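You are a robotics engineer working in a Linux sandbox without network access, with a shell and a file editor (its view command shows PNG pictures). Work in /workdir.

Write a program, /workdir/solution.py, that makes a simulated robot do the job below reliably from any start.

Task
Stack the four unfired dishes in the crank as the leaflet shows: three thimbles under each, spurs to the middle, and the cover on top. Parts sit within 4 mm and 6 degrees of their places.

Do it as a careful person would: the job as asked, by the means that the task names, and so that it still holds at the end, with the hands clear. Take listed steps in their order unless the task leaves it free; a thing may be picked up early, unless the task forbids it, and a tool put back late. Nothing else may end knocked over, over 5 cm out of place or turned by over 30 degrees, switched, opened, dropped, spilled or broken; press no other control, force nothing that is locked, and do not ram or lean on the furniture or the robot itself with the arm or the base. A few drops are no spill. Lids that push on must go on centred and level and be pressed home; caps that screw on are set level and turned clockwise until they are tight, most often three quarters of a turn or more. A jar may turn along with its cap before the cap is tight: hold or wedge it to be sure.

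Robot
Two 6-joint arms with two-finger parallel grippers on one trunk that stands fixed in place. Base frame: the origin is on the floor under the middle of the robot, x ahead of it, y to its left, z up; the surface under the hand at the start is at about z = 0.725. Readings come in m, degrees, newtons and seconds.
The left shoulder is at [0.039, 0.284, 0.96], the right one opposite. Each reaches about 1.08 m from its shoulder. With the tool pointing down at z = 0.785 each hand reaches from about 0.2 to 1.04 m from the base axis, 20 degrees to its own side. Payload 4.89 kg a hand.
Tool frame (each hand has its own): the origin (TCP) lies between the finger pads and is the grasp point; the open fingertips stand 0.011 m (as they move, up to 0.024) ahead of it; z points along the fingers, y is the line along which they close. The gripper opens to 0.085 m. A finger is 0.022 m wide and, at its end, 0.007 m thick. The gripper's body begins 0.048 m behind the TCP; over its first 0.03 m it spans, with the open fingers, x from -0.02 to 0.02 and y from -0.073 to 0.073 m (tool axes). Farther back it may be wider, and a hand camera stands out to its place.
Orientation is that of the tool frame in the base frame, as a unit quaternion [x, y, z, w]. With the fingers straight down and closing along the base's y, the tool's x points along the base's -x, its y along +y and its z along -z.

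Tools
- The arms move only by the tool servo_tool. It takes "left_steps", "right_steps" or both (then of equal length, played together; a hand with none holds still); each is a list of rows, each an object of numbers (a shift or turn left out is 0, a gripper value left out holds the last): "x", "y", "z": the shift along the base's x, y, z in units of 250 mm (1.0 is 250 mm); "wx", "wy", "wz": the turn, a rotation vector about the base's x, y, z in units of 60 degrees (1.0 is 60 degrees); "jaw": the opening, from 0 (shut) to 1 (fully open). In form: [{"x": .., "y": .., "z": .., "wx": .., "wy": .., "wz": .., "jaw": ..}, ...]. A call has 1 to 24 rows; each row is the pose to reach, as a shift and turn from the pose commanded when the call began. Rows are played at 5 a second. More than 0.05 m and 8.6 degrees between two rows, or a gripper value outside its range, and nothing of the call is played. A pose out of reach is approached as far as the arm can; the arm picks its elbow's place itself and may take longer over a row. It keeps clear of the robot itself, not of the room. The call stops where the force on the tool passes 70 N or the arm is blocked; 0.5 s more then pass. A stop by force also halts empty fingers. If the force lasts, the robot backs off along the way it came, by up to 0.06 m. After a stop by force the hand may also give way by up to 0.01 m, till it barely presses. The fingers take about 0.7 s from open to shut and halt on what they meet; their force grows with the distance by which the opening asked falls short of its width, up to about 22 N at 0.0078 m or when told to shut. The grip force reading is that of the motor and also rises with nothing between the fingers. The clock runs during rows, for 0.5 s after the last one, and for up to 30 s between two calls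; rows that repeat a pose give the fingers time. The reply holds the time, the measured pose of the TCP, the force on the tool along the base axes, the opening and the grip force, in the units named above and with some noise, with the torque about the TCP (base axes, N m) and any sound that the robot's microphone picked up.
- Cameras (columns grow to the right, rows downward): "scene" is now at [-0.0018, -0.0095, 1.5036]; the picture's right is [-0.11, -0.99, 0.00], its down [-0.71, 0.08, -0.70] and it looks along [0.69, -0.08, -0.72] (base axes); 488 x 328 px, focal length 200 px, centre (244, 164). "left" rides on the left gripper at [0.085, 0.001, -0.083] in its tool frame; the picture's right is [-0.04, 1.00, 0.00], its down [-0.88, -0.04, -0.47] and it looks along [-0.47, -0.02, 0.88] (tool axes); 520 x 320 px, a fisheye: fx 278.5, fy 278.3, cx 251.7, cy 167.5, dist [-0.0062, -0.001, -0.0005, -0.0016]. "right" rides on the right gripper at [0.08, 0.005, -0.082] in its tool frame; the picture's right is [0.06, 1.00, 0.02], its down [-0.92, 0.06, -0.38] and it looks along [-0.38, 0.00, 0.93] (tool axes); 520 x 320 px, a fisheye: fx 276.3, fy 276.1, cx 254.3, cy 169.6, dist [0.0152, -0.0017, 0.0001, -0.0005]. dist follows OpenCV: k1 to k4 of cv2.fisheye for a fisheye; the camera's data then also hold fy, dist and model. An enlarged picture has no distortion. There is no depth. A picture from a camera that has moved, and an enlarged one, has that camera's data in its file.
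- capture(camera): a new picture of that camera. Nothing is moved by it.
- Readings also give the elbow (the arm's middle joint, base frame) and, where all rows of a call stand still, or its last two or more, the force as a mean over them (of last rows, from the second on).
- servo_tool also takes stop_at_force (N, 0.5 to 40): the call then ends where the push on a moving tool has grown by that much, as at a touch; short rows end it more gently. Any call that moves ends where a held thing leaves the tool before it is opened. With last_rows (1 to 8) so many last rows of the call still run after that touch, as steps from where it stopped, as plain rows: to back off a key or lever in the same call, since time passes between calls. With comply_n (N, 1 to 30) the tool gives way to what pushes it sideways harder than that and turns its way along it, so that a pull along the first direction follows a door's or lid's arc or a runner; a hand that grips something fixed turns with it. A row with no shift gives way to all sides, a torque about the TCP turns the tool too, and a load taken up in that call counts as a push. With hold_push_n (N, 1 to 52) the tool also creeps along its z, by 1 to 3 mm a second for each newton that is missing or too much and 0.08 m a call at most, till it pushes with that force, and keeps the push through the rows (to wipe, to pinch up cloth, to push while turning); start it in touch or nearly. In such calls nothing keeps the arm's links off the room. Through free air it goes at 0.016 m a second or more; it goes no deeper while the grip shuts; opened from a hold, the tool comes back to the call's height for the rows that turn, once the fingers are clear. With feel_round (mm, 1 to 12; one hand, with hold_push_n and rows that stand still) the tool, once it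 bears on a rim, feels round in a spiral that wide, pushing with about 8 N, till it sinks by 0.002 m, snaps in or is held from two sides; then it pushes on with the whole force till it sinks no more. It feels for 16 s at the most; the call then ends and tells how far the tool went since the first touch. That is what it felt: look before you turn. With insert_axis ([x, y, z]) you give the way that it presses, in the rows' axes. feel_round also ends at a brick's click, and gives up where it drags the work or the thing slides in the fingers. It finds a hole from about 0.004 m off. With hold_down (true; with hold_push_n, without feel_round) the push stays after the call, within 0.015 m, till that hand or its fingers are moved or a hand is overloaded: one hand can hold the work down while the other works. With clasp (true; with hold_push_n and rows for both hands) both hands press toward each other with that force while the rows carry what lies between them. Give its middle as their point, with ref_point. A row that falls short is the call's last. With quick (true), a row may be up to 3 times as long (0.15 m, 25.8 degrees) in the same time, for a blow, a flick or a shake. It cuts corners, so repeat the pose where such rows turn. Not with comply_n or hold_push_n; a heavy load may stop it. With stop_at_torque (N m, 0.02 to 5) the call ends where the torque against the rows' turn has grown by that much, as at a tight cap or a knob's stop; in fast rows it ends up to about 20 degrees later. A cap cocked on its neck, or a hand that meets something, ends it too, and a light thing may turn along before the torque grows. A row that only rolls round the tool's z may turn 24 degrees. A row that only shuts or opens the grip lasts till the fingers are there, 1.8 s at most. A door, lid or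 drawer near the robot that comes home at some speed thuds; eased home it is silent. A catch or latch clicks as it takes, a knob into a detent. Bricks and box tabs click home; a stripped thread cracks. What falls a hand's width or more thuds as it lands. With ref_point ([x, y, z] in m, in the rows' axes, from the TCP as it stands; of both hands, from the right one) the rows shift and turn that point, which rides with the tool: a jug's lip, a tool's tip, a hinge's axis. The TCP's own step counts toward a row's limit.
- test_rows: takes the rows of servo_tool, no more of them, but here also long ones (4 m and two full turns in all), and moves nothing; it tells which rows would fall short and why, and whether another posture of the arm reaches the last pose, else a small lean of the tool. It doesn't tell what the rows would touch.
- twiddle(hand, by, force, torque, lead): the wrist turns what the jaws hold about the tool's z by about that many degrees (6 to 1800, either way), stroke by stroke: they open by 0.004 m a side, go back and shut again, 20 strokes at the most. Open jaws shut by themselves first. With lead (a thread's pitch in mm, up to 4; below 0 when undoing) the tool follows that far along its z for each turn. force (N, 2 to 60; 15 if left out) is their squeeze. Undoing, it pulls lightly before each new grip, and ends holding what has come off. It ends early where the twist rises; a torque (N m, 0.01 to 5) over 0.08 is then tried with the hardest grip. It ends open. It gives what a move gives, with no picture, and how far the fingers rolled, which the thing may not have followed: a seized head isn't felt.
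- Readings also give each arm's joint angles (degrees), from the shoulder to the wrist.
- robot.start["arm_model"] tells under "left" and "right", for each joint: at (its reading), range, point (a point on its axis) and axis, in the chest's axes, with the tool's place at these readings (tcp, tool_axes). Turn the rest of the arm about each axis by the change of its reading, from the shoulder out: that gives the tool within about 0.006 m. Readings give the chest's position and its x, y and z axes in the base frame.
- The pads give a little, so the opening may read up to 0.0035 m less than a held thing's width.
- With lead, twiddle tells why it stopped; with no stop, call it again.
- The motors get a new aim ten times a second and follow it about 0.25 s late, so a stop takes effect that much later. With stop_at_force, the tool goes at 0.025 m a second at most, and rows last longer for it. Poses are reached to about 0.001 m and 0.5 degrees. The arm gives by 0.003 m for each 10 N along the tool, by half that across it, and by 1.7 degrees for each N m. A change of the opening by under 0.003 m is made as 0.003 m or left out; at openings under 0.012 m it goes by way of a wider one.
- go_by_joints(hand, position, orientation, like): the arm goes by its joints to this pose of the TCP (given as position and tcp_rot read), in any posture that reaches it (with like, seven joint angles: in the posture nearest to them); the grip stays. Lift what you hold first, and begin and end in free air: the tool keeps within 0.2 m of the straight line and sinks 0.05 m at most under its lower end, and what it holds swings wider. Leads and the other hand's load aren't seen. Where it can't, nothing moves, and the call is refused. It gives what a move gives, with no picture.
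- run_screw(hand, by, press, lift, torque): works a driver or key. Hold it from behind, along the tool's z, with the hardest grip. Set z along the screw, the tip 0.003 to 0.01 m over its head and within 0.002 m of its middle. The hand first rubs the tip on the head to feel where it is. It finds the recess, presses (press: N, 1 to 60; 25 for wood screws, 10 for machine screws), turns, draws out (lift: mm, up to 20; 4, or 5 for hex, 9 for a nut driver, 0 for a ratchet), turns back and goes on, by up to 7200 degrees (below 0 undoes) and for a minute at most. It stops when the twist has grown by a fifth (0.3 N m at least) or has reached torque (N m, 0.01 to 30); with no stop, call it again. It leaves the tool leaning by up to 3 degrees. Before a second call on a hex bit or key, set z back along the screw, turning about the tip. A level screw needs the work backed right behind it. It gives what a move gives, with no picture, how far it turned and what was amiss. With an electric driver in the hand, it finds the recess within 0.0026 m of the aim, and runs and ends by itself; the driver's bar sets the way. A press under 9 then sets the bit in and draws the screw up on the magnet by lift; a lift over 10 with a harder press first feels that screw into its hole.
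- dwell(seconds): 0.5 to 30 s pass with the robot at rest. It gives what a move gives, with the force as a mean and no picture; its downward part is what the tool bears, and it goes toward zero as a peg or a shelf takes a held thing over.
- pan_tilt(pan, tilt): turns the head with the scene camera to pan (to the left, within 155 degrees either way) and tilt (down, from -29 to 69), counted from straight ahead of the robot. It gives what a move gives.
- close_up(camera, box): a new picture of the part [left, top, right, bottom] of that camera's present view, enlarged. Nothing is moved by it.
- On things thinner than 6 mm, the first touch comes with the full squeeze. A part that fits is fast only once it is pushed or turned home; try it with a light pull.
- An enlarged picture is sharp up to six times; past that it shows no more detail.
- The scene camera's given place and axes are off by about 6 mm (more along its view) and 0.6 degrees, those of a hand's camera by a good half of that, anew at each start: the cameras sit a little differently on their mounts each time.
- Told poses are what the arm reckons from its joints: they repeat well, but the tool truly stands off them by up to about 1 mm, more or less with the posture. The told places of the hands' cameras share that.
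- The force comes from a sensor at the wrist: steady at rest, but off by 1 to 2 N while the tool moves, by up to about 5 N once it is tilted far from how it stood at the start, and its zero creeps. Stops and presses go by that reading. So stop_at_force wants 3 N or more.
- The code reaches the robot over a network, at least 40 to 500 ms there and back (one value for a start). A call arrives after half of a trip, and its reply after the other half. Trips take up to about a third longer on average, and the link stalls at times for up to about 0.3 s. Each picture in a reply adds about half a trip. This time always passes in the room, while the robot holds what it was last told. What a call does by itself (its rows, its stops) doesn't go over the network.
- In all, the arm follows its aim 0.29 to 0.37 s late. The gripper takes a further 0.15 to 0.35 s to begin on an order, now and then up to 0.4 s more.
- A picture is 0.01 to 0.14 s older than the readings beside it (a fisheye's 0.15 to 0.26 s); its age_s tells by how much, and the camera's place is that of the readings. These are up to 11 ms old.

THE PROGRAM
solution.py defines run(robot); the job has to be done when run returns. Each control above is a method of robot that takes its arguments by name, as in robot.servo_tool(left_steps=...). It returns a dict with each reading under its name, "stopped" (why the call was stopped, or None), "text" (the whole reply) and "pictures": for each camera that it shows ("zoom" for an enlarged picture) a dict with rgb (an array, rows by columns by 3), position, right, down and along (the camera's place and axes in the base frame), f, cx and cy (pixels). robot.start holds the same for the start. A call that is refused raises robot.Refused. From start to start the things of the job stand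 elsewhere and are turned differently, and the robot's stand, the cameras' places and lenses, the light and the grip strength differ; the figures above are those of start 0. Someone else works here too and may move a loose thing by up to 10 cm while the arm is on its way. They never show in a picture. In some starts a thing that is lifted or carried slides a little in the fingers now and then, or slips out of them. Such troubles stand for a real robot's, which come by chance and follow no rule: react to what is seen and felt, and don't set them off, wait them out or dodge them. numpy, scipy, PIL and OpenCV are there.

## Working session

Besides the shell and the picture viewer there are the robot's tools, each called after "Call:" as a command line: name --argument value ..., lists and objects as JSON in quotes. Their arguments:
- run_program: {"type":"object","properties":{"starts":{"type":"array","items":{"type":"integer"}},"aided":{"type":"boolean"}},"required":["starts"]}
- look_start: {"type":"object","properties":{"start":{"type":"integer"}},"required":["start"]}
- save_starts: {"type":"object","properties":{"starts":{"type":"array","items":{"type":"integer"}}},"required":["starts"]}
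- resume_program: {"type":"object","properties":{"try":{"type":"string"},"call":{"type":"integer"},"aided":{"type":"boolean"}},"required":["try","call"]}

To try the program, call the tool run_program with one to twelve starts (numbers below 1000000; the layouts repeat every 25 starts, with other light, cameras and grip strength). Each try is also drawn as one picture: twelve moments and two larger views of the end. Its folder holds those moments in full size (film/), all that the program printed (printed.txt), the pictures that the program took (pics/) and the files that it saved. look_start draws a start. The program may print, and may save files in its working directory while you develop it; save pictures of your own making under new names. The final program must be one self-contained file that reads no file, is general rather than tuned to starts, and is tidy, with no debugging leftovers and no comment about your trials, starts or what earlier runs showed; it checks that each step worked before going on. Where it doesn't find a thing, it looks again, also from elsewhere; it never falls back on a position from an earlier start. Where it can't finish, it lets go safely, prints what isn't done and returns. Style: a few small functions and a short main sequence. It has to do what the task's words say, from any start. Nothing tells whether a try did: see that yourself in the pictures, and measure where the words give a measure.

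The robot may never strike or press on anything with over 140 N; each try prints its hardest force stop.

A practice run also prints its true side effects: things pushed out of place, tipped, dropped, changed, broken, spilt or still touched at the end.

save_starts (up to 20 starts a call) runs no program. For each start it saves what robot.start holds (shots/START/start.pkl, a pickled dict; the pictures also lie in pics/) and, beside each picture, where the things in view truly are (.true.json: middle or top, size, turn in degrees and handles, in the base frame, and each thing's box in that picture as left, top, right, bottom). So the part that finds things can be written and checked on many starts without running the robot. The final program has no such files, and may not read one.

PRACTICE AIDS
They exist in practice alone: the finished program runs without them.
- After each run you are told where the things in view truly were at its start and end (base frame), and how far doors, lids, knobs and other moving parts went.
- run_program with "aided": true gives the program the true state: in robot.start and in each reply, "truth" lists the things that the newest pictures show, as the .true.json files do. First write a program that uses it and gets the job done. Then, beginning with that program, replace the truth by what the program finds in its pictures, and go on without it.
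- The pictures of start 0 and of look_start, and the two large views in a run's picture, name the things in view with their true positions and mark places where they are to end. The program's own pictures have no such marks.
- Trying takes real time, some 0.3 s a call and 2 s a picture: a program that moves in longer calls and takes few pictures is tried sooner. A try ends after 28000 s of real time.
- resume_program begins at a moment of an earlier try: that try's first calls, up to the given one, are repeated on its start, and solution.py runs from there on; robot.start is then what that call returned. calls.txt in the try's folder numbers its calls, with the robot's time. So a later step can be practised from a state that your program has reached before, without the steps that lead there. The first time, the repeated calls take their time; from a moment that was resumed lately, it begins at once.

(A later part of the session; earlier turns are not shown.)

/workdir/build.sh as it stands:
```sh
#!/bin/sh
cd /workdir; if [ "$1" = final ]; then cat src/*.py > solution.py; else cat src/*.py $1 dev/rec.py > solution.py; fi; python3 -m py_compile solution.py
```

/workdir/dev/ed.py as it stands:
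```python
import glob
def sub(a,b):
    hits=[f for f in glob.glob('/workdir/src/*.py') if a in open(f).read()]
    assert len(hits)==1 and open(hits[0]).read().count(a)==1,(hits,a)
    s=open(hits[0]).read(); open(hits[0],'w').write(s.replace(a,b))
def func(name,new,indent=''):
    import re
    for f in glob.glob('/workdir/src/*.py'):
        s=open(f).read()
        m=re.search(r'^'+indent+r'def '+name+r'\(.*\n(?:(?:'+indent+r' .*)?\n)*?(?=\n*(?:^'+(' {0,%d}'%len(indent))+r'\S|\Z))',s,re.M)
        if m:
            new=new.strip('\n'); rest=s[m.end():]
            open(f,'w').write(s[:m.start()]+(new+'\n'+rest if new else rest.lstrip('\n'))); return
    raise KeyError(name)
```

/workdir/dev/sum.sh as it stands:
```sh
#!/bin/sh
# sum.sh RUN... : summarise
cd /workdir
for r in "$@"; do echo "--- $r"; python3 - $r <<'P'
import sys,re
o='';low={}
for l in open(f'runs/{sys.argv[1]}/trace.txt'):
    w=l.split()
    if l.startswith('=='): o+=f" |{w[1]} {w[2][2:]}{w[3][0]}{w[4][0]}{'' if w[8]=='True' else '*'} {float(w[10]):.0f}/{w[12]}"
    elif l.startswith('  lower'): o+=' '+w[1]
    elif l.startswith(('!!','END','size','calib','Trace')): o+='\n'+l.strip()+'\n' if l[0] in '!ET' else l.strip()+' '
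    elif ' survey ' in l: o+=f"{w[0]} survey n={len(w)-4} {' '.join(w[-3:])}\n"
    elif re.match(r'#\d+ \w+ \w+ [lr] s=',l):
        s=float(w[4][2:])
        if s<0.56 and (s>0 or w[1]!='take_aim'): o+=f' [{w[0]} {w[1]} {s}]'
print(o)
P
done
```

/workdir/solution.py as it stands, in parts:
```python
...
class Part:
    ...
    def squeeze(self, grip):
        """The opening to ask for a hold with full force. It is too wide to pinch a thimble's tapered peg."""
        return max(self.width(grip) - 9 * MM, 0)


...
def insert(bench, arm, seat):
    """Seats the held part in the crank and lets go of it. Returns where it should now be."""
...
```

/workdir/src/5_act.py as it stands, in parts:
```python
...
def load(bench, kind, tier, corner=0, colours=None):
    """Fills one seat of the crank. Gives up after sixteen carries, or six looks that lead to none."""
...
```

```bash
cd /workdir && python3 - <<'E'
import pickle,numpy as np
for run in ('032_start130','034_start130','034_start150','034_start137'):
    s,l=pickle.load(open(f'runs/{run}/log.pkl','rb')); v=[]
    for n,k,r in l:
        if n=='servo_tool':
            h='left' if 'left_steps' in k else 'right'
            if 0.02<r[h+'_gripper_width']<0.027: v.append((r[h+'_gripper_width']*1000,r[h+'_gripper_force']))
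    print(run,np.median(v,0),np.percentile(v,5,axis=0))
E
dev/sum.sh 034_start150 034_start151 | cut -c1-330; grep -h "held thing" runs/034_start15[01]/trace.txt | grep " t=" | cut -c1-90
cat > dev/verify.py <<'E'
"""verify.py RUN... : end errors by the told truth"""
import sys,glob,re,numpy as np
for run in sys.argv[1:]:
    print(run,[f.split('/')[-1] for f in glob.glob(f'runs/{run}/*')])
E
python3 dev/verify.py 034_start150
```

```text
032_start130 [24.4 31.8] [24.    31.395]
034_start130 [24.4  27.05] [24.26  25.665]
034_start150 [23.1 24.4] [22.7 22.7]
034_start137 [22.7 34.6] [22.46 32.62]
--- 034_start150
size 0.9872 height 0.7246 calib (True, [-0.6, -2.7, 0.5]) (True, [-1.0, 1.8, 1.9]) #49 survey n=17 t0.70 t0.65 t1.00
 |#55 0tl 146/25
!! #62 MISHAP the left hand did not get there: stopped in row 6 (left hand): the held thing left the tool; the commanded pose is now the measured one
size 0.9873 height 0.7243 calib (True, [-0.6, -2.7, 0.5]) (True, [-1.0, 1.8, 1.9]) #103 survey n=17 t0.69 t0.66 t1.00
 |#106 0tl* -0/-31 [#108 pick 0.55] -1.3 [#123 look_at 0.09]
!! #123 MISHAP the thimble is not where it was
size 0.9895 height 0.7240 calib (True, [-0.6, -2.7, 0.5]) (True, [-1.0, 1.8, 1.9]) #165 survey n=17 t0.68 t0.66 t1.00
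 |#170 0tr 169/25 0.2 |#191 1tr 146/25 -0.0 |#210 2tr 34/25
!! #216 MISHAP the right hand did not get there: stopped in row 9 (right hand): the held thing left the tool; the commanded pose is now the measured one
#238 survey n=15 t0.68 t0.66 t1.00
 |#243 2tr* 0/-33 -0.3 |#257 2tr 11/25 5.7 0.2 |#288 3dr 60/25 0.2 |#314 4tr 169/25 0.3 |#337 5tr 34/25 0.2 |#362 6tl -146/25 -0.1 |#392 7dl -90/25 -0.7 |#417 8tl 146/25 -0.3 |#441 9tr 146/25 0.1 |#463 10tl -34/25 -0.1 |#489 11dl -30/25 -0.2 |#517 12tr -124/25 0.3 |#538 13tr 34/25 -0.0 |#558 14tr -11/25 0.1 |#581 15dr 45/25 -0.1
--- 034_start151
size 1.0094 height 0.7183 calib (True, [-3.8, -2.9, 0.5]) (True, [-2.3, -2.5, 6.9]) #54 survey n=17 t0.79 t0.78 t0.78
 |#58 0tr* 34/25 -1.2 |#80 0tl 146/25 -0.3 |#105 1tl -11/25 -0.2 |#131 2tl -169/25 -0.0 |#155 3dl 45/25 -0.5 |#182 4tl -169/25 -0.6 |#204 5tl 34/25 -0.5 |#225 6tl 169/25 -0.2 |#248 7dl 15/25 -0.2 |#273 8tl 146/25 0.0 |#292 9tl -34/25 -0.2 |#312 10tl 169/26 -0.7 |#336 11dl 30/25 -0.2 |#362 12tl 169/25 -0.0 |#382 13tl 34/25 -0.4 |
!! #408 MISHAP the left hand did not get there: stopped in row 6 (left hand): the held thing left the tool; the commanded pose is now the measured one
#433 survey n=3 d0.93 c0.91 t0.83
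 |#436 14tl -169/25 0.2 |#459 15dl -45/25 -0.6 |#486 16cl 15/26 [#496 take_aim 0.2] 1.0
  #62 t=187.8 l [741.2 107.9 801.4] F [-0.9, -0.4, 0.5] w 0.0133 stopped in row 6 (left ha
  #216 t=673.7 r [752.9  35.3 802.2] F [0.2, -0.7, -1.2] w 0.014 stopped in row 9 (right h
  #408 t=1094.5 l [660.6 606.2 801.8] F [0.6, -0.4, 0.9] w 0.0143 stopped in row 6 (left h
034_start150 ['film', 'calls.txt', 'solution.py', 'trace.txt', 'printed.txt', 'cases.pkl', 'pics', 'log.pkl', 'film.png']
```

```bash
cd /workdir && python3 - <<'E'
import sys; sys.path.insert(0,'dev')
from ed import *
sub("The opening to ask for a hold with full force. It is too wide","The opening to ask for a firm hold. It is too wide")
E
rm -rf src_bak35; cp -r src src_bak35; ./build.sh final && wc -l solution.py && awk 'length>120' solution.py; grep -nE "truth|open\(|pickle|imwrite|save|start [0-9]|trial|debug|TODO" solution.py; python3 - <<'E'
import ast,re
s=open('solution.py').read(); t=ast.parse(s)
names=[n.name for n in ast.walk(t) if isinstance(n,(ast.FunctionDef,ast.ClassDef))]+[x.id for n in t.body if isinstance(n,ast.Assign) for x in ast.walk(n.targets[0]) if isinstance(x,ast.Name)]
print('unused',[n for n in names if len(re.findall(r'\b'+n+r'\b',s))<2]); print(sorted(((n.end_lineno-n.lineno+1,n.name) for n in ast.walk(t) if isinstance(n,ast.FunctionDef)),reverse=True)[:5]); print('blank runs',len(re.findall(r'\n{4,}',s)))
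E
python3 dev/chk.py 034_start130 034_start135 034_start136 034_start137 034_start150 034_start151 034_start152 034_start153; python3 -c "
from PIL import Image
im=Image.open('v/d.png'); im.resize((im.width*3//5,im.height*3//5),Image.LANCZOS).save('v/d.png')"
```

```text
1151 solution.py
unused ['run']
[(26, 'match'), (24, 'outline'), (21, 'panorama'), (20, 'look_over'), (20, 'fit')]
blank runs 0
```

View /workdir/v/d.png

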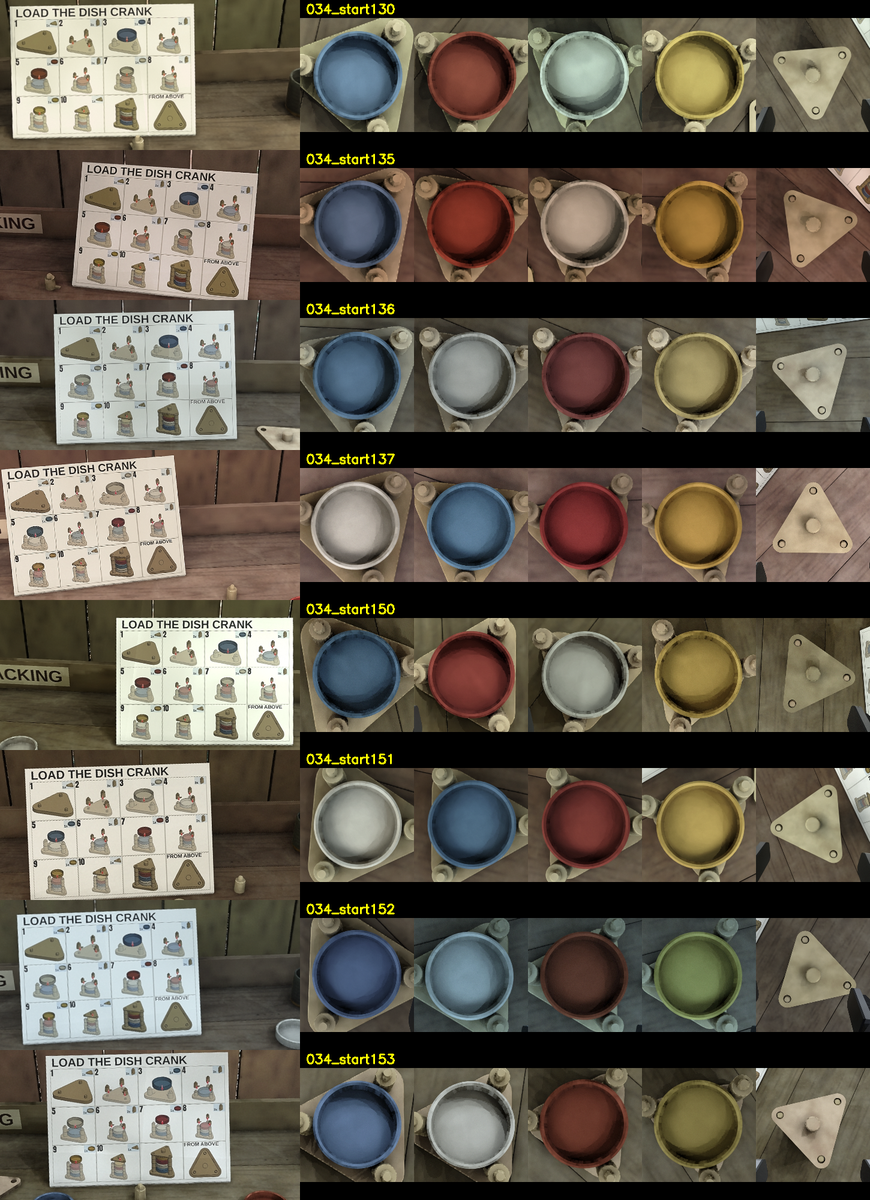

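```bash
cd /workdir && wc -l solution.py && grep -n "truth\|open(\|pickle\|imwrite" solution.py; python3 -c "import solution; print('ok')"; ls
```

```text
1151 solution.py
ok
__pycache__
build.sh
dev
mont.py
pics
runs
shots
solution.py
src
src_bak19
src_bak23
src_bak27
src_bak30
src_bak32
src_bak35
start0
v
```

```bash
cd /workdir && sed -n 1,420p solution.py
```

```text
"""Loads the dish crank: four tiers of three thimbles and a dish, then the cover.

Parts are found by fitting edge models to enlarged pictures. The fingers lean, with the hand's
camera on top, which gives them reach and a view from above. Poses are 4 x 4 matrices in metres,
angles are in degrees, and the parts' shapes are in millimetres at their nominal size.
"""
import itertools
from dataclasses import dataclass

import cv2
import numpy as np
from numpy.linalg import inv, norm
from scipy import ndimage
from scipy.optimize import linear_sum_assignment
from scipy.spatial import ConvexHull
from scipy.spatial.transform import Rotation

MM = 0.001


class Mishap(Exception):
    """A step did not work."""


# ---------------------------------------------------------------- poses

def frame(x=0, y=0, z=0, heading=0, lean=0, roll=0):
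    pose = np.eye(4)
    pose[:3, :3] = Rotation.from_euler("ZYX", [heading, -lean, roll], degrees=True).as_matrix()
    pose[:3, 3] = x, y, z
    return pose


def moved(pose, points):
    """Points of the pose's own frame, in the frame that the pose is given in."""
    return np.asarray(points) @ np.swapaxes(pose[..., :3, :3], -1, -2) + pose[..., None, :3, 3]


def nudged(pose, shift=(0, 0, 0), turn=(0, 0, 0)):
    """The pose shifted along, and turned in place about, the base's axes."""
    out = pose.copy()
    out[:3, :3] = Rotation.from_rotvec(turn, degrees=True).as_matrix() @ pose[:3, :3]
    out[:3, 3] += shift
    return out


def difference(pose, start):
    """The shift and the turn that lead from start to pose."""
    turn = Rotation.from_matrix(pose[:3, :3] @ start[:3, :3].T)
    return pose[:3, 3] - start[:3, 3], turn.as_rotvec(degrees=True)


def unit(vector):
    return vector / norm(vector, axis=-1, keepdims=True)


def apart(a, b):
    """The distance between two poses, seen from above."""
    return norm(a[:2, 3] - b[:2, 3])


# ---------------------------------------------------------------- the parts

PEG_CIRCLE, BASE_TOP, TIER, PEG, SPUR_TOP = 61.1, 12.9, 30.3, 10, 7
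CORNERS = PEG_CIRCLE * np.array([[1, 0], [-0.5, 0.866], [-0.5, -0.866]])


def ring(radius, z, centres=((0, 0),)):
    """A level outline at this distance round one centre or several."""
    angles = np.radians(np.arange(5, 360, 10))
    out, centres = np.c_[np.cos(angles), np.sin(angles)], np.array(centres)
    return np.c_[centres[np.argmax(out @ centres.T, 1)] + radius * out, np.full(len(out), z)]


def peg(z, centre=(0, 0)):
    return [ring(4, z + PEG, [centre]), ring(5.9, z + 7.7, [centre]), ring(5.9, z, [centre])]


def plate_bulk(radius, top):
    return [(*corner * out, top / 2, radius + 31 * (1 - out), top / 2)
            for corner in CORNERS for out in (0.25, 0.65, 1)]


@dataclass(eq=False)
class Kind:
    """What all parts of one kind have in common."""

    name: str
    count: int
    solids: list        # convex pieces from the top down, each a list of rings from the top down
    bulk: list          # upright cylinders (x, y, z, radius, half height) to keep clear of
    sure: float         # the share of its edges by which it is known
    period: int         # the turn after which it looks the same
    grips: list = ()    # (x, y, z, heading, lean) of the middle of the pads
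    width: float = 0    # between the pads
    sink: float = PEG   # how far below the tips of the pegs it sits in the crank


PADS = frame(z=15 * MM)     # the middle of the shut pads in the tool frame
LEANS = (15, 25, 35, 45)
BASE = Kind("base", 1, [*(peg(BASE_TOP, c) for c in CORNERS),
                        [ring(26.85, z, 0.991 * CORNERS) for z in (12.4, 0)]],
            plate_bulk(27, 9) + [(*c, 18, 6, 5) for c in CORNERS], 0.55, 120)
COVER = Kind("cover", 1, [[ring(12.2, 25.3), ring(12.2, 8)], *([ring(6.55, 8, [c])] for c in CORNERS),
                          [ring(15.5, z, CORNERS) for z in (8, 0)]],
             plate_bulk(16, 8) + [(0, 0, 17, 13, 9)], 0.55, 120,
             [(0, 0, 22.5, a, lean) for a in range(0, 360, 15) for lean in LEANS], 24.4)
DISH = Kind("dish", 4, [[ring(42.7, 20)], [ring(47.65, 20), ring(46.7, 2)]],
            [(0, 0, 3, 47, 3)] + [(*spot, 3, 10) for spot in ring(45, 10)], 0.6, 15,
            [(45 * np.cos(np.radians(a)), 45 * np.sin(np.radians(a)), 21, a + side, lean)
             for a in range(0, 360, 15) for side in (-90, 90) for lean in LEANS],
            5, TIER + PEG - SPUR_TOP)
THIMBLE = Kind("thimble", 12, [peg(TIER), [ring(11.43, TIER), ring(12.3, 0)],
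                               [[(x, y, SPUR_TOP) for x, y in ((11.2, -5.1), (25.7, -2), (25.7, 2), (11.2, 5.1))]]],
               [(0, 0, 12, 12.5, 12), (0, 0, 18, 12.5, 12), (0, 0, 34, 6, 6), (19, 0, 4, 7, 3)], 0.48, 360,
               [(0, 0, 24 if 45 < a % 180 < 135 else 20.5, a, lean) for a in np.arange(11.25, 360, 22.5)
                for lean in LEANS[1:]], 23.2)
FALLEN_GRIPS = [(depth - tip, 0, 21, 90 - 90 * way, way * lean) for depth in (6, 0) for way in (1, -1)
                for lean, tip in ((26, 12), (32, 12), (58, 12), (64, 11.5), (70, 11), (90, 9), (115, 11.5))]
ENDWISE = frame(2 * MM, 0, 20 * MM, roll=90) @ frame(z=-21 * MM)    # turns those grips by a quarter
LOOSE_KINDS = (COVER, DISH, THIMBLE)
LEAFLET = [[np.array([(0, 210, 0), (299, 210, 0), (299, -210, 0), (0, -210, 0)]) * MM]]
DRAWN_DISHES = [(234, -56, 0), (150, 146, 0), (151, -54, 0), (65, 147, 0)]     # in steps 3, 5, 7 and 9


@dataclass(eq=False)
class Part:
    """One part, as last seen or felt."""

    kind: Kind
    pose: np.ndarray
    size: float = 1.0
    score: float = 0.0
    colour: np.ndarray = None

    @property
    def shape(self):
        """The solids in metres. A fallen thimble's spur may point anywhere and is left out."""
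        solids = self.kind.solids[:2] if self.fallen else self.kind.solids
        return [[np.array(r) * self.size * MM for r in solid] for solid in solids]

    def point(self, x=0, y=0, z=15):
        return moved(self.pose, np.array([[x, y, z]]) * self.size * MM)[0]

    @property
    def radius(self):
        return max(np.hypot(x, y) + radius for x, y, _, radius, _ in self.kind.bulk) * self.size * MM

    @property
    def fallen(self):
        return self.kind is THIMBLE and self.pose[2, 2] < 0.7

    def hulls(self):
        return [moved(self.pose, np.vstack(solid)) for solid in self.shape]

    def bulk(self, pose=None):
        return cylinders(self.pose if pose is None else pose, np.array(self.kind.bulk) * self.size * MM)

    def grips(self):
        """Tool poses in the part's own frame, one set for each width: across and, if fallen, end to end."""
        across = np.array([frame(*np.multiply(g[:3], self.size * MM), *g[3:], 180) @ inv(PADS)
                           for g in (FALLEN_GRIPS if self.fallen else self.kind.grips)])
        return [across, ENDWISE @ across[:len(across) // 2]] if self.fallen else [across]

    def width(self, grip):
        """How wide the part is between the pads."""
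        endwise = self.kind is THIMBLE and abs(grip[2, 1]) > 0.7
        return (TIER + PEG if endwise else self.kind.width) * self.size * MM

    def opening(self, grip):
        """The opening with which the fingers come to the part and leave it."""
        return self.width(grip) + (7 if self.fallen else 12) * MM

    def squeeze(self, grip):
        """The opening to ask for a firm hold. It is too wide to pinch a thimble's tapered peg."""
        return max(self.width(grip) - 9 * MM, 0)


def cylinders(pose, rows):
    centres = moved(pose, rows[:, :3])
    return np.concatenate([centres, np.broadcast_to(rows[:, 3:], (*centres.shape[:-1], 2))], -1)


# ---------------------------------------------------------------- vision

class Picture:
    """A pinhole picture with its edges, as complex numbers at twice the gradient's angle."""

    def __init__(self, rgb, position, axes, f, centre):
        self.rgb, self.position, self.axes, self.f, self.centre = rgb, position, axes, f, centre
        self.matrix = np.array([[f, 0, centre[0]], [0, f, centre[1]], [0, 0, 1]]) @ axes
        soft = cv2.GaussianBlur(np.sqrt(rgb.astype(np.float32) + 10), (0, 0), 0.9) / 32
        self.edge = ((cv2.Scharr(soft, -1, 1, 0) + 1j * cv2.Scharr(soft, -1, 0, 1)) ** 2).sum(2)
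        self.grain = max(6 * np.median(abs(self.edge[::3, ::3])), 0.004)

    @classmethod
    def of(cls, data, shift=0):
        axes = np.array([data["right"], data["down"], data["along"]])
        return cls(data["rgb"], data["position"] + shift, axes, data["f"], (data["cx"] - 0.5, data["cy"] - 0.5))

    def project(self, points):
        p = (points - self.position) @ self.matrix.T
        return p[..., :2] / p[..., 2:]

    def on_level(self, uv, z):
        ray = np.linalg.solve(self.matrix, [*uv, 1])
        return self.position + ray * (z - self.position[2]) / ray[2]

    def colour(self, points, share=1):
        """The hue at the darkest share of these points, as log ratios that don't depend on the exposure."""
        u, v = np.rint(self.project(points)).astype(int).clip(0, np.array(self.rgb.shape[1::-1]) - 1).T
        level = np.log(np.median(sorted(self.rgb[v, u].tolist(), key=sum)[:int(share * len(u))], 0) + 5)
        return level - level.mean()

    def square(self, middle, half, pixel, axes):
        """A square round middle as the camera would see it if it were turned to these axes."""
        n, (x, y, f) = int(2 * half / pixel), axes @ (middle - self.position) / pixel
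        u, v = n / 2 - x, n / 2 - y
        fine = np.array([[3 * f, 0, 3 * u + 1], [0, 3 * f, 3 * v + 1], [0, 0, 1]]) @ axes
        rgb = cv2.warpPerspective(self.rgb, fine @ inv(self.matrix), (3 * n, 3 * n),
                                  borderMode=cv2.BORDER_REPLICATE)
        return Picture(cv2.resize(rgb, (n, n), interpolation=cv2.INTER_AREA), self.position, axes, f, (u, v))


def outline(pic, shape, pose, hide=()):
    """Points along the shape's visible edges, and the edges' normals in the picture."""
    ahead = [hull for hull in hide if min((hull - pic.position) @ pic.axes[2]) > 0]
    masks = [ConvexHull(pic.project(hull)).equations for hull in ahead]
    margin = 0.6 + 0.4 * MM * pic.f / norm(pose[:3, 3] - pic.position)
    points, normals = [], []
    for rings in shape:
        facing = moved(inv(pose), [pic.position])[0, 2] > rings[0][0][2]
        corners, top = moved(pose, np.vstack(rings if facing else rings[::-1])), np.arange(len(rings[0]))
        hull = ConvexHull(pic.project(corners))
        a, b = np.unique(np.sort(np.r_[hull.simplices, np.c_[top, np.roll(top, 1)]]), axis=0).T
        sides = (hull.points[b] - hull.points[a]) @ [1, 1j]
        ends = np.r_[0, np.cumsum(abs(sides))]
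        share, k = np.modf(np.interp(np.arange(1, ends[-1], 2), ends, range(len(ends))))
        k = k.astype(int)
        along = corners[a[k]] + share[:, None] * (corners[b[k]] - corners[a[k]])
        uv = pic.project(along)
        seen = ((uv > 2) & (uv < np.array(pic.rgb.shape[1::-1]) - 3)).all(1)
        for mask in masks:
            seen &= (uv @ mask[:, :2].T + mask[:, 2]).max(1) > margin
        points.append(along[seen])
        normals.append((1j * sides[k] / abs(sides[k]))[seen])
        masks.append(hull.equations)
    return np.vstack(points), np.concatenate(normals)


def match(pic, shape, guesses, span, keep, hide=(), detail=80):
    """The best (pose, score) pairs that lie within span of one of the guesses, on its level.

    For a wide span the view is turned straight down, so that the shape has one size all over it.
    """
    corners = moved(np.array(guesses), np.vstack([r for solid in shape for r in solid]))
    middle = corners.mean((0, 1))
    radius = norm(corners - middle, axis=2).max()
    pixel = max(radius / detail, norm(middle - pic.position) / pic.f)
    half = int(1.7 * radius / pixel)
    view = pic.square(middle, span + (half + 1) * pixel, pixel, np.diag([1, -1, -1]) if span > 0.05 else pic.axes)
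    strength = abs(view.edge) + 1e-9
    crisp = np.maximum(strength - cv2.GaussianBlur(strength, (0, 0), 2), 0)
    field = view.edge / strength * crisp / (crisp + view.grain + 0.2 * strength)
    field = cv2.GaussianBlur(np.dstack([field.real, field.imag]).astype(np.float32), (0, 0), 0.7)
    scores = []
    for guess in guesses:
        points, normals = outline(view, shape, guess, hide)
        u, v = np.rint(view.project(points) - view.project(middle) + half).astype(int).clip(0, 2 * half).T
        template = np.zeros((2 * half + 1, 2 * half + 1, 2), np.float32)
        np.add.at(template, (v, u), np.c_[(normals ** 2).real, (normals ** 2).imag] / np.sqrt(len(u) + 1))
        scores.append(cv2.matchTemplate(field, template, cv2.TM_CCORR))
    scores = np.array(scores)
    peaks = sorted(np.argwhere(scores == ndimage.maximum_filter(scores, (3, 9, 9))), key=lambda p: -scores[tuple(p)])
    return [(nudged(guesses[k], view.on_level((u + half, v + half), middle[2]) - middle), scores[k, v, u])
            for k, v, u in peaks[:keep]]


def nearest_edges(pic, points, normals, reach):
    """How many pixels along its normal each point's edge lies, and how clear that edge is (0 to 1)."""
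    steps = np.arange(-int(reach) - 2, int(reach) + 3)
    at = (pic.project(points) @ [1, 1j])[:, None] + normals[:, None] * steps
    edge = ndimage.map_coordinates(pic.edge, [at.imag, at.real], order=1)
    edge = np.sqrt(np.maximum((edge * normals[:, None].conj() ** 2).real, 0) / pic.grain)
    before, here, after, steps = edge[:, :-2], edge[:, 1:-1], edge[:, 2:], steps[1:-1]
    offset = steps + ((after - before) / np.maximum(4 * here - 2 * before - 2 * after, 1e-6)).clip(-1, 1)
    peak = here * ((here >= before) & (here > after))
    best = np.arange(len(peak)), np.argmax(peak / (peak + 3) / (1 + (steps / reach) ** 2), 1)
    return offset[best], peak[best] ** 2 / (peak[best] ** 2 + 1)


def fit(pic, shape, guess, slack, hide=()):
    """Pulls the shape onto the picture's edges. Returns its pose and the share of its edges found.

    Each row of slack is a way it may move: a likely shift (mm) along and turn about the base's axes.
    """
    pose, total, slack = guess, np.zeros(6), slack * [MM, MM, MM, 1, 1, 1]
    extent = np.ptp(pic.project(moved(pose, np.vstack([solid[0] for solid in shape]))), axis=0).max()
    for share in (0.03, 0.024, 0.018, 0.012, 0.008, 0.008):
        reach = max(share * extent, 2.5)
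        points, normals = outline(pic, shape, pose, hide)
        if len(points) < 25:
            return guess, 0
        offset, weight = nearest_edges(pic, points, normals, reach)
        weight /= 1 + (2 * offset / reach) ** 4
        motions = slack[:, None, :3] + np.cross(np.radians(slack[:, None, 3:]), points - pose[:3, 3])
        flow = pic.project(points + 0.01 * motions) - pic.project(points)
        slope = (100 * flow @ [1, 1j] * normals.conj()).real
        total += np.linalg.solve(slope * weight @ slope.T + 4 * np.eye(6), slope @ (weight * offset) - 4 * total)
        pose = nudged(guess, *np.split(total @ slack, 2))
    return pose, weight.mean()


DOUBTFUL, FOUND, CLEAR = 0.5, 0.56, 0.63     # shares of a shape's edges
RESTING, FREE = np.diag([5, 5, 0.5, 0, 0, 5]), np.diag([3, 3, 3, 3, 3, 3])


def all_turns(kind, pose):
    """The pose, turned about its middle: round the upright or, a dish that isn't level, tilted either way."""
    middle = moved(pose, [(0, 0, 15 * MM)])[0]
    if kind is DISH:
        tilts = range(-18, 19, 6) if pose[2, 2] < 0.999 else [0]
        turns = itertools.product([0], tilts, tilts)
    else:
        turns = [(turn, 0, 0) for turn in range(-kind.period // 2, kind.period // 2, 3)]
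    return [frame(*middle, *turn) @ frame(*-middle) @ pose for turn in turns]


def stances(kind, tumbled):
    """How a part may rest on a level: as it should, or after a fall."""
    if not tumbled:
        return [frame()] if kind is THIMBLE else all_turns(kind, frame())
    if kind is THIMBLE:
        return [frame(0, 0, 12 * MM, turn, -91.5) @ frame(z=-15 * MM) for turn in range(0, 360, 10)]
    return [frame(0, 0, 46 * MM * np.sin(np.radians(tilt)), turn, tilt)
            for tilt in range(6, 90, 6) for turn in np.linspace(0, 360, 6 + tilt // 2, endpoint=False)]


def locate(pic, shape, guesses, span, slack, hide=(), keep=8):
    """The shape's likeliest pose within span of the guesses, and the share of its edges found."""
    rough = match(pic, shape, guesses, span, keep, hide)
    fits = [fit(pic, shape, pose, slack, hide) for pose, _ in rough]
    return fits[np.argmax([coarse * share ** 2 for (_, coarse), (_, share) in zip(rough, fits)])]


def turn_to_spur(pic, shape, pose, hide):
    """A standing thimble's pose, turned to where the edges of its spur alone show best."""
    body = [moved(pose, np.vstack(solid)) for solid in shape[:2]]

    def evidence(turned):
        offset, weight = nearest_edges(pic, *outline(pic, shape[2:], turned, hide + body), 2.5)
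        return sum(weight ** 3 / (1 + (offset / 2) ** 4) - 0.3)

    return max(all_turns(THIMBLE, pose), key=evidence)


# ---------------------------------------------------------------- the arms

OPEN = 0.085
FOLDED = 0.6    # the reach that an arm has to spare when it is bent as far as is safe


def finger_tip(opening):
    """How far (mm) the fingertips stand ahead of the TCP."""
    return np.interp(opening, [0.025, 0.045, 0.06, OPEN], [23.8, 21.7, 19.3, 11.2])


def lean_of(tool):
    """How far the fingers lean from the vertical, with the camera on top."""
    return np.degrees(np.arctan2(tool[..., 2, 0], -tool[..., 2, 2]))


def hand_bulk(opening):
    """Cylinders in the tool frame that cover the fingers, the gripper, its camera and the wrist."""
    y, tip = opening / MM / 2, finger_tip(opening)
    finger = [(7, y + 4, tip - 4, 4), (4, y + 7, tip - 14, 7), (4, y + 8, tip - 27, 8),
              (5, y + 11, tip - 45, 12), (0, y + 24, tip - 56, 14), (0, 20, -65, 20), (0, 53, -65, 20)]
    balls = {(a * x, b * y, z, r) for x, y, z, r in finger for a in (-1, 1) for b in (-1, 1)}
    balls |= {(0, 0, -100, 40), (0, 0, -140, 42), (0, 0, -190, 45), (0, 0, -242, 60), (65, 0, -95, 28)}
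    return np.array([(*ball, ball[3]) for ball in sorted(balls)]) * MM


def open_pads():
    """The light sides and the inner faces of the fully open pads, as a shape in the tool frame."""
    side = [(11, 44, -25.9), (11, 44, 8.4), (11, 49.2, 8.4), (11, 49.2, -25.9)]
    face = [(x, 42.6, z) for x, z in ((11, -25.9), (11, 8.2), (8, 11.2), (-8, 11.2), (-11, 8.2), (-11, -25.9))]
    return [[np.array(corners) * [1, sign, 1] * MM] for corners in (side, face) for sign in (-1, 1)]


class Arm:
    """One arm with its gripper and its camera."""

    def __init__(self, robot, side):
        self.robot, self.side, self.reply = robot, side, robot.start
        self.sign = 1 if side == "left" else -1
        self.held = self.hold = None    # the part in the fingers, and its pose in the tool frame
        self.origin = None              # where that part was taken from
        model = robot.start["arm_model"][side]
        joints, across = np.array(model["point"]), np.array(model["axis"][1])
        self.root = joints[0] + robot.start["chest position"]
        self.offset = (joints[0] - joints[6]) @ across
        self.upper, self.fore = norm(np.cross(np.diff(joints[2:5], axis=0), across), axis=1)
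        self.wrist, self.hand = abs(np.array(model["axis"][5:]) @ (model["tcp"] - joints[5]))
        self.lens = robot.start["pictures"][side]
        self.eye = moved(inv(self.pose), [self.lens["position"]])[0]
        self.eye_axes = np.array([self.lens[k] for k in ("right", "down", "along")]) @ self.pose[:3, :3]
        self.eye_error, self.calibrated = np.zeros(3), False

    @property
    def pose(self):
        pose = frame(*self.reply[self.side + "_position"])
        pose[:3, :3] = Rotation.from_quat(self.reply[self.side + "_tcp_rot"]).as_matrix()
        return pose

    @property
    def opening(self):
        return self.reply[self.side + "_gripper_width"]

    def bearing(self, points):
        """The heading of the arm's plane when it passes through these points."""
```

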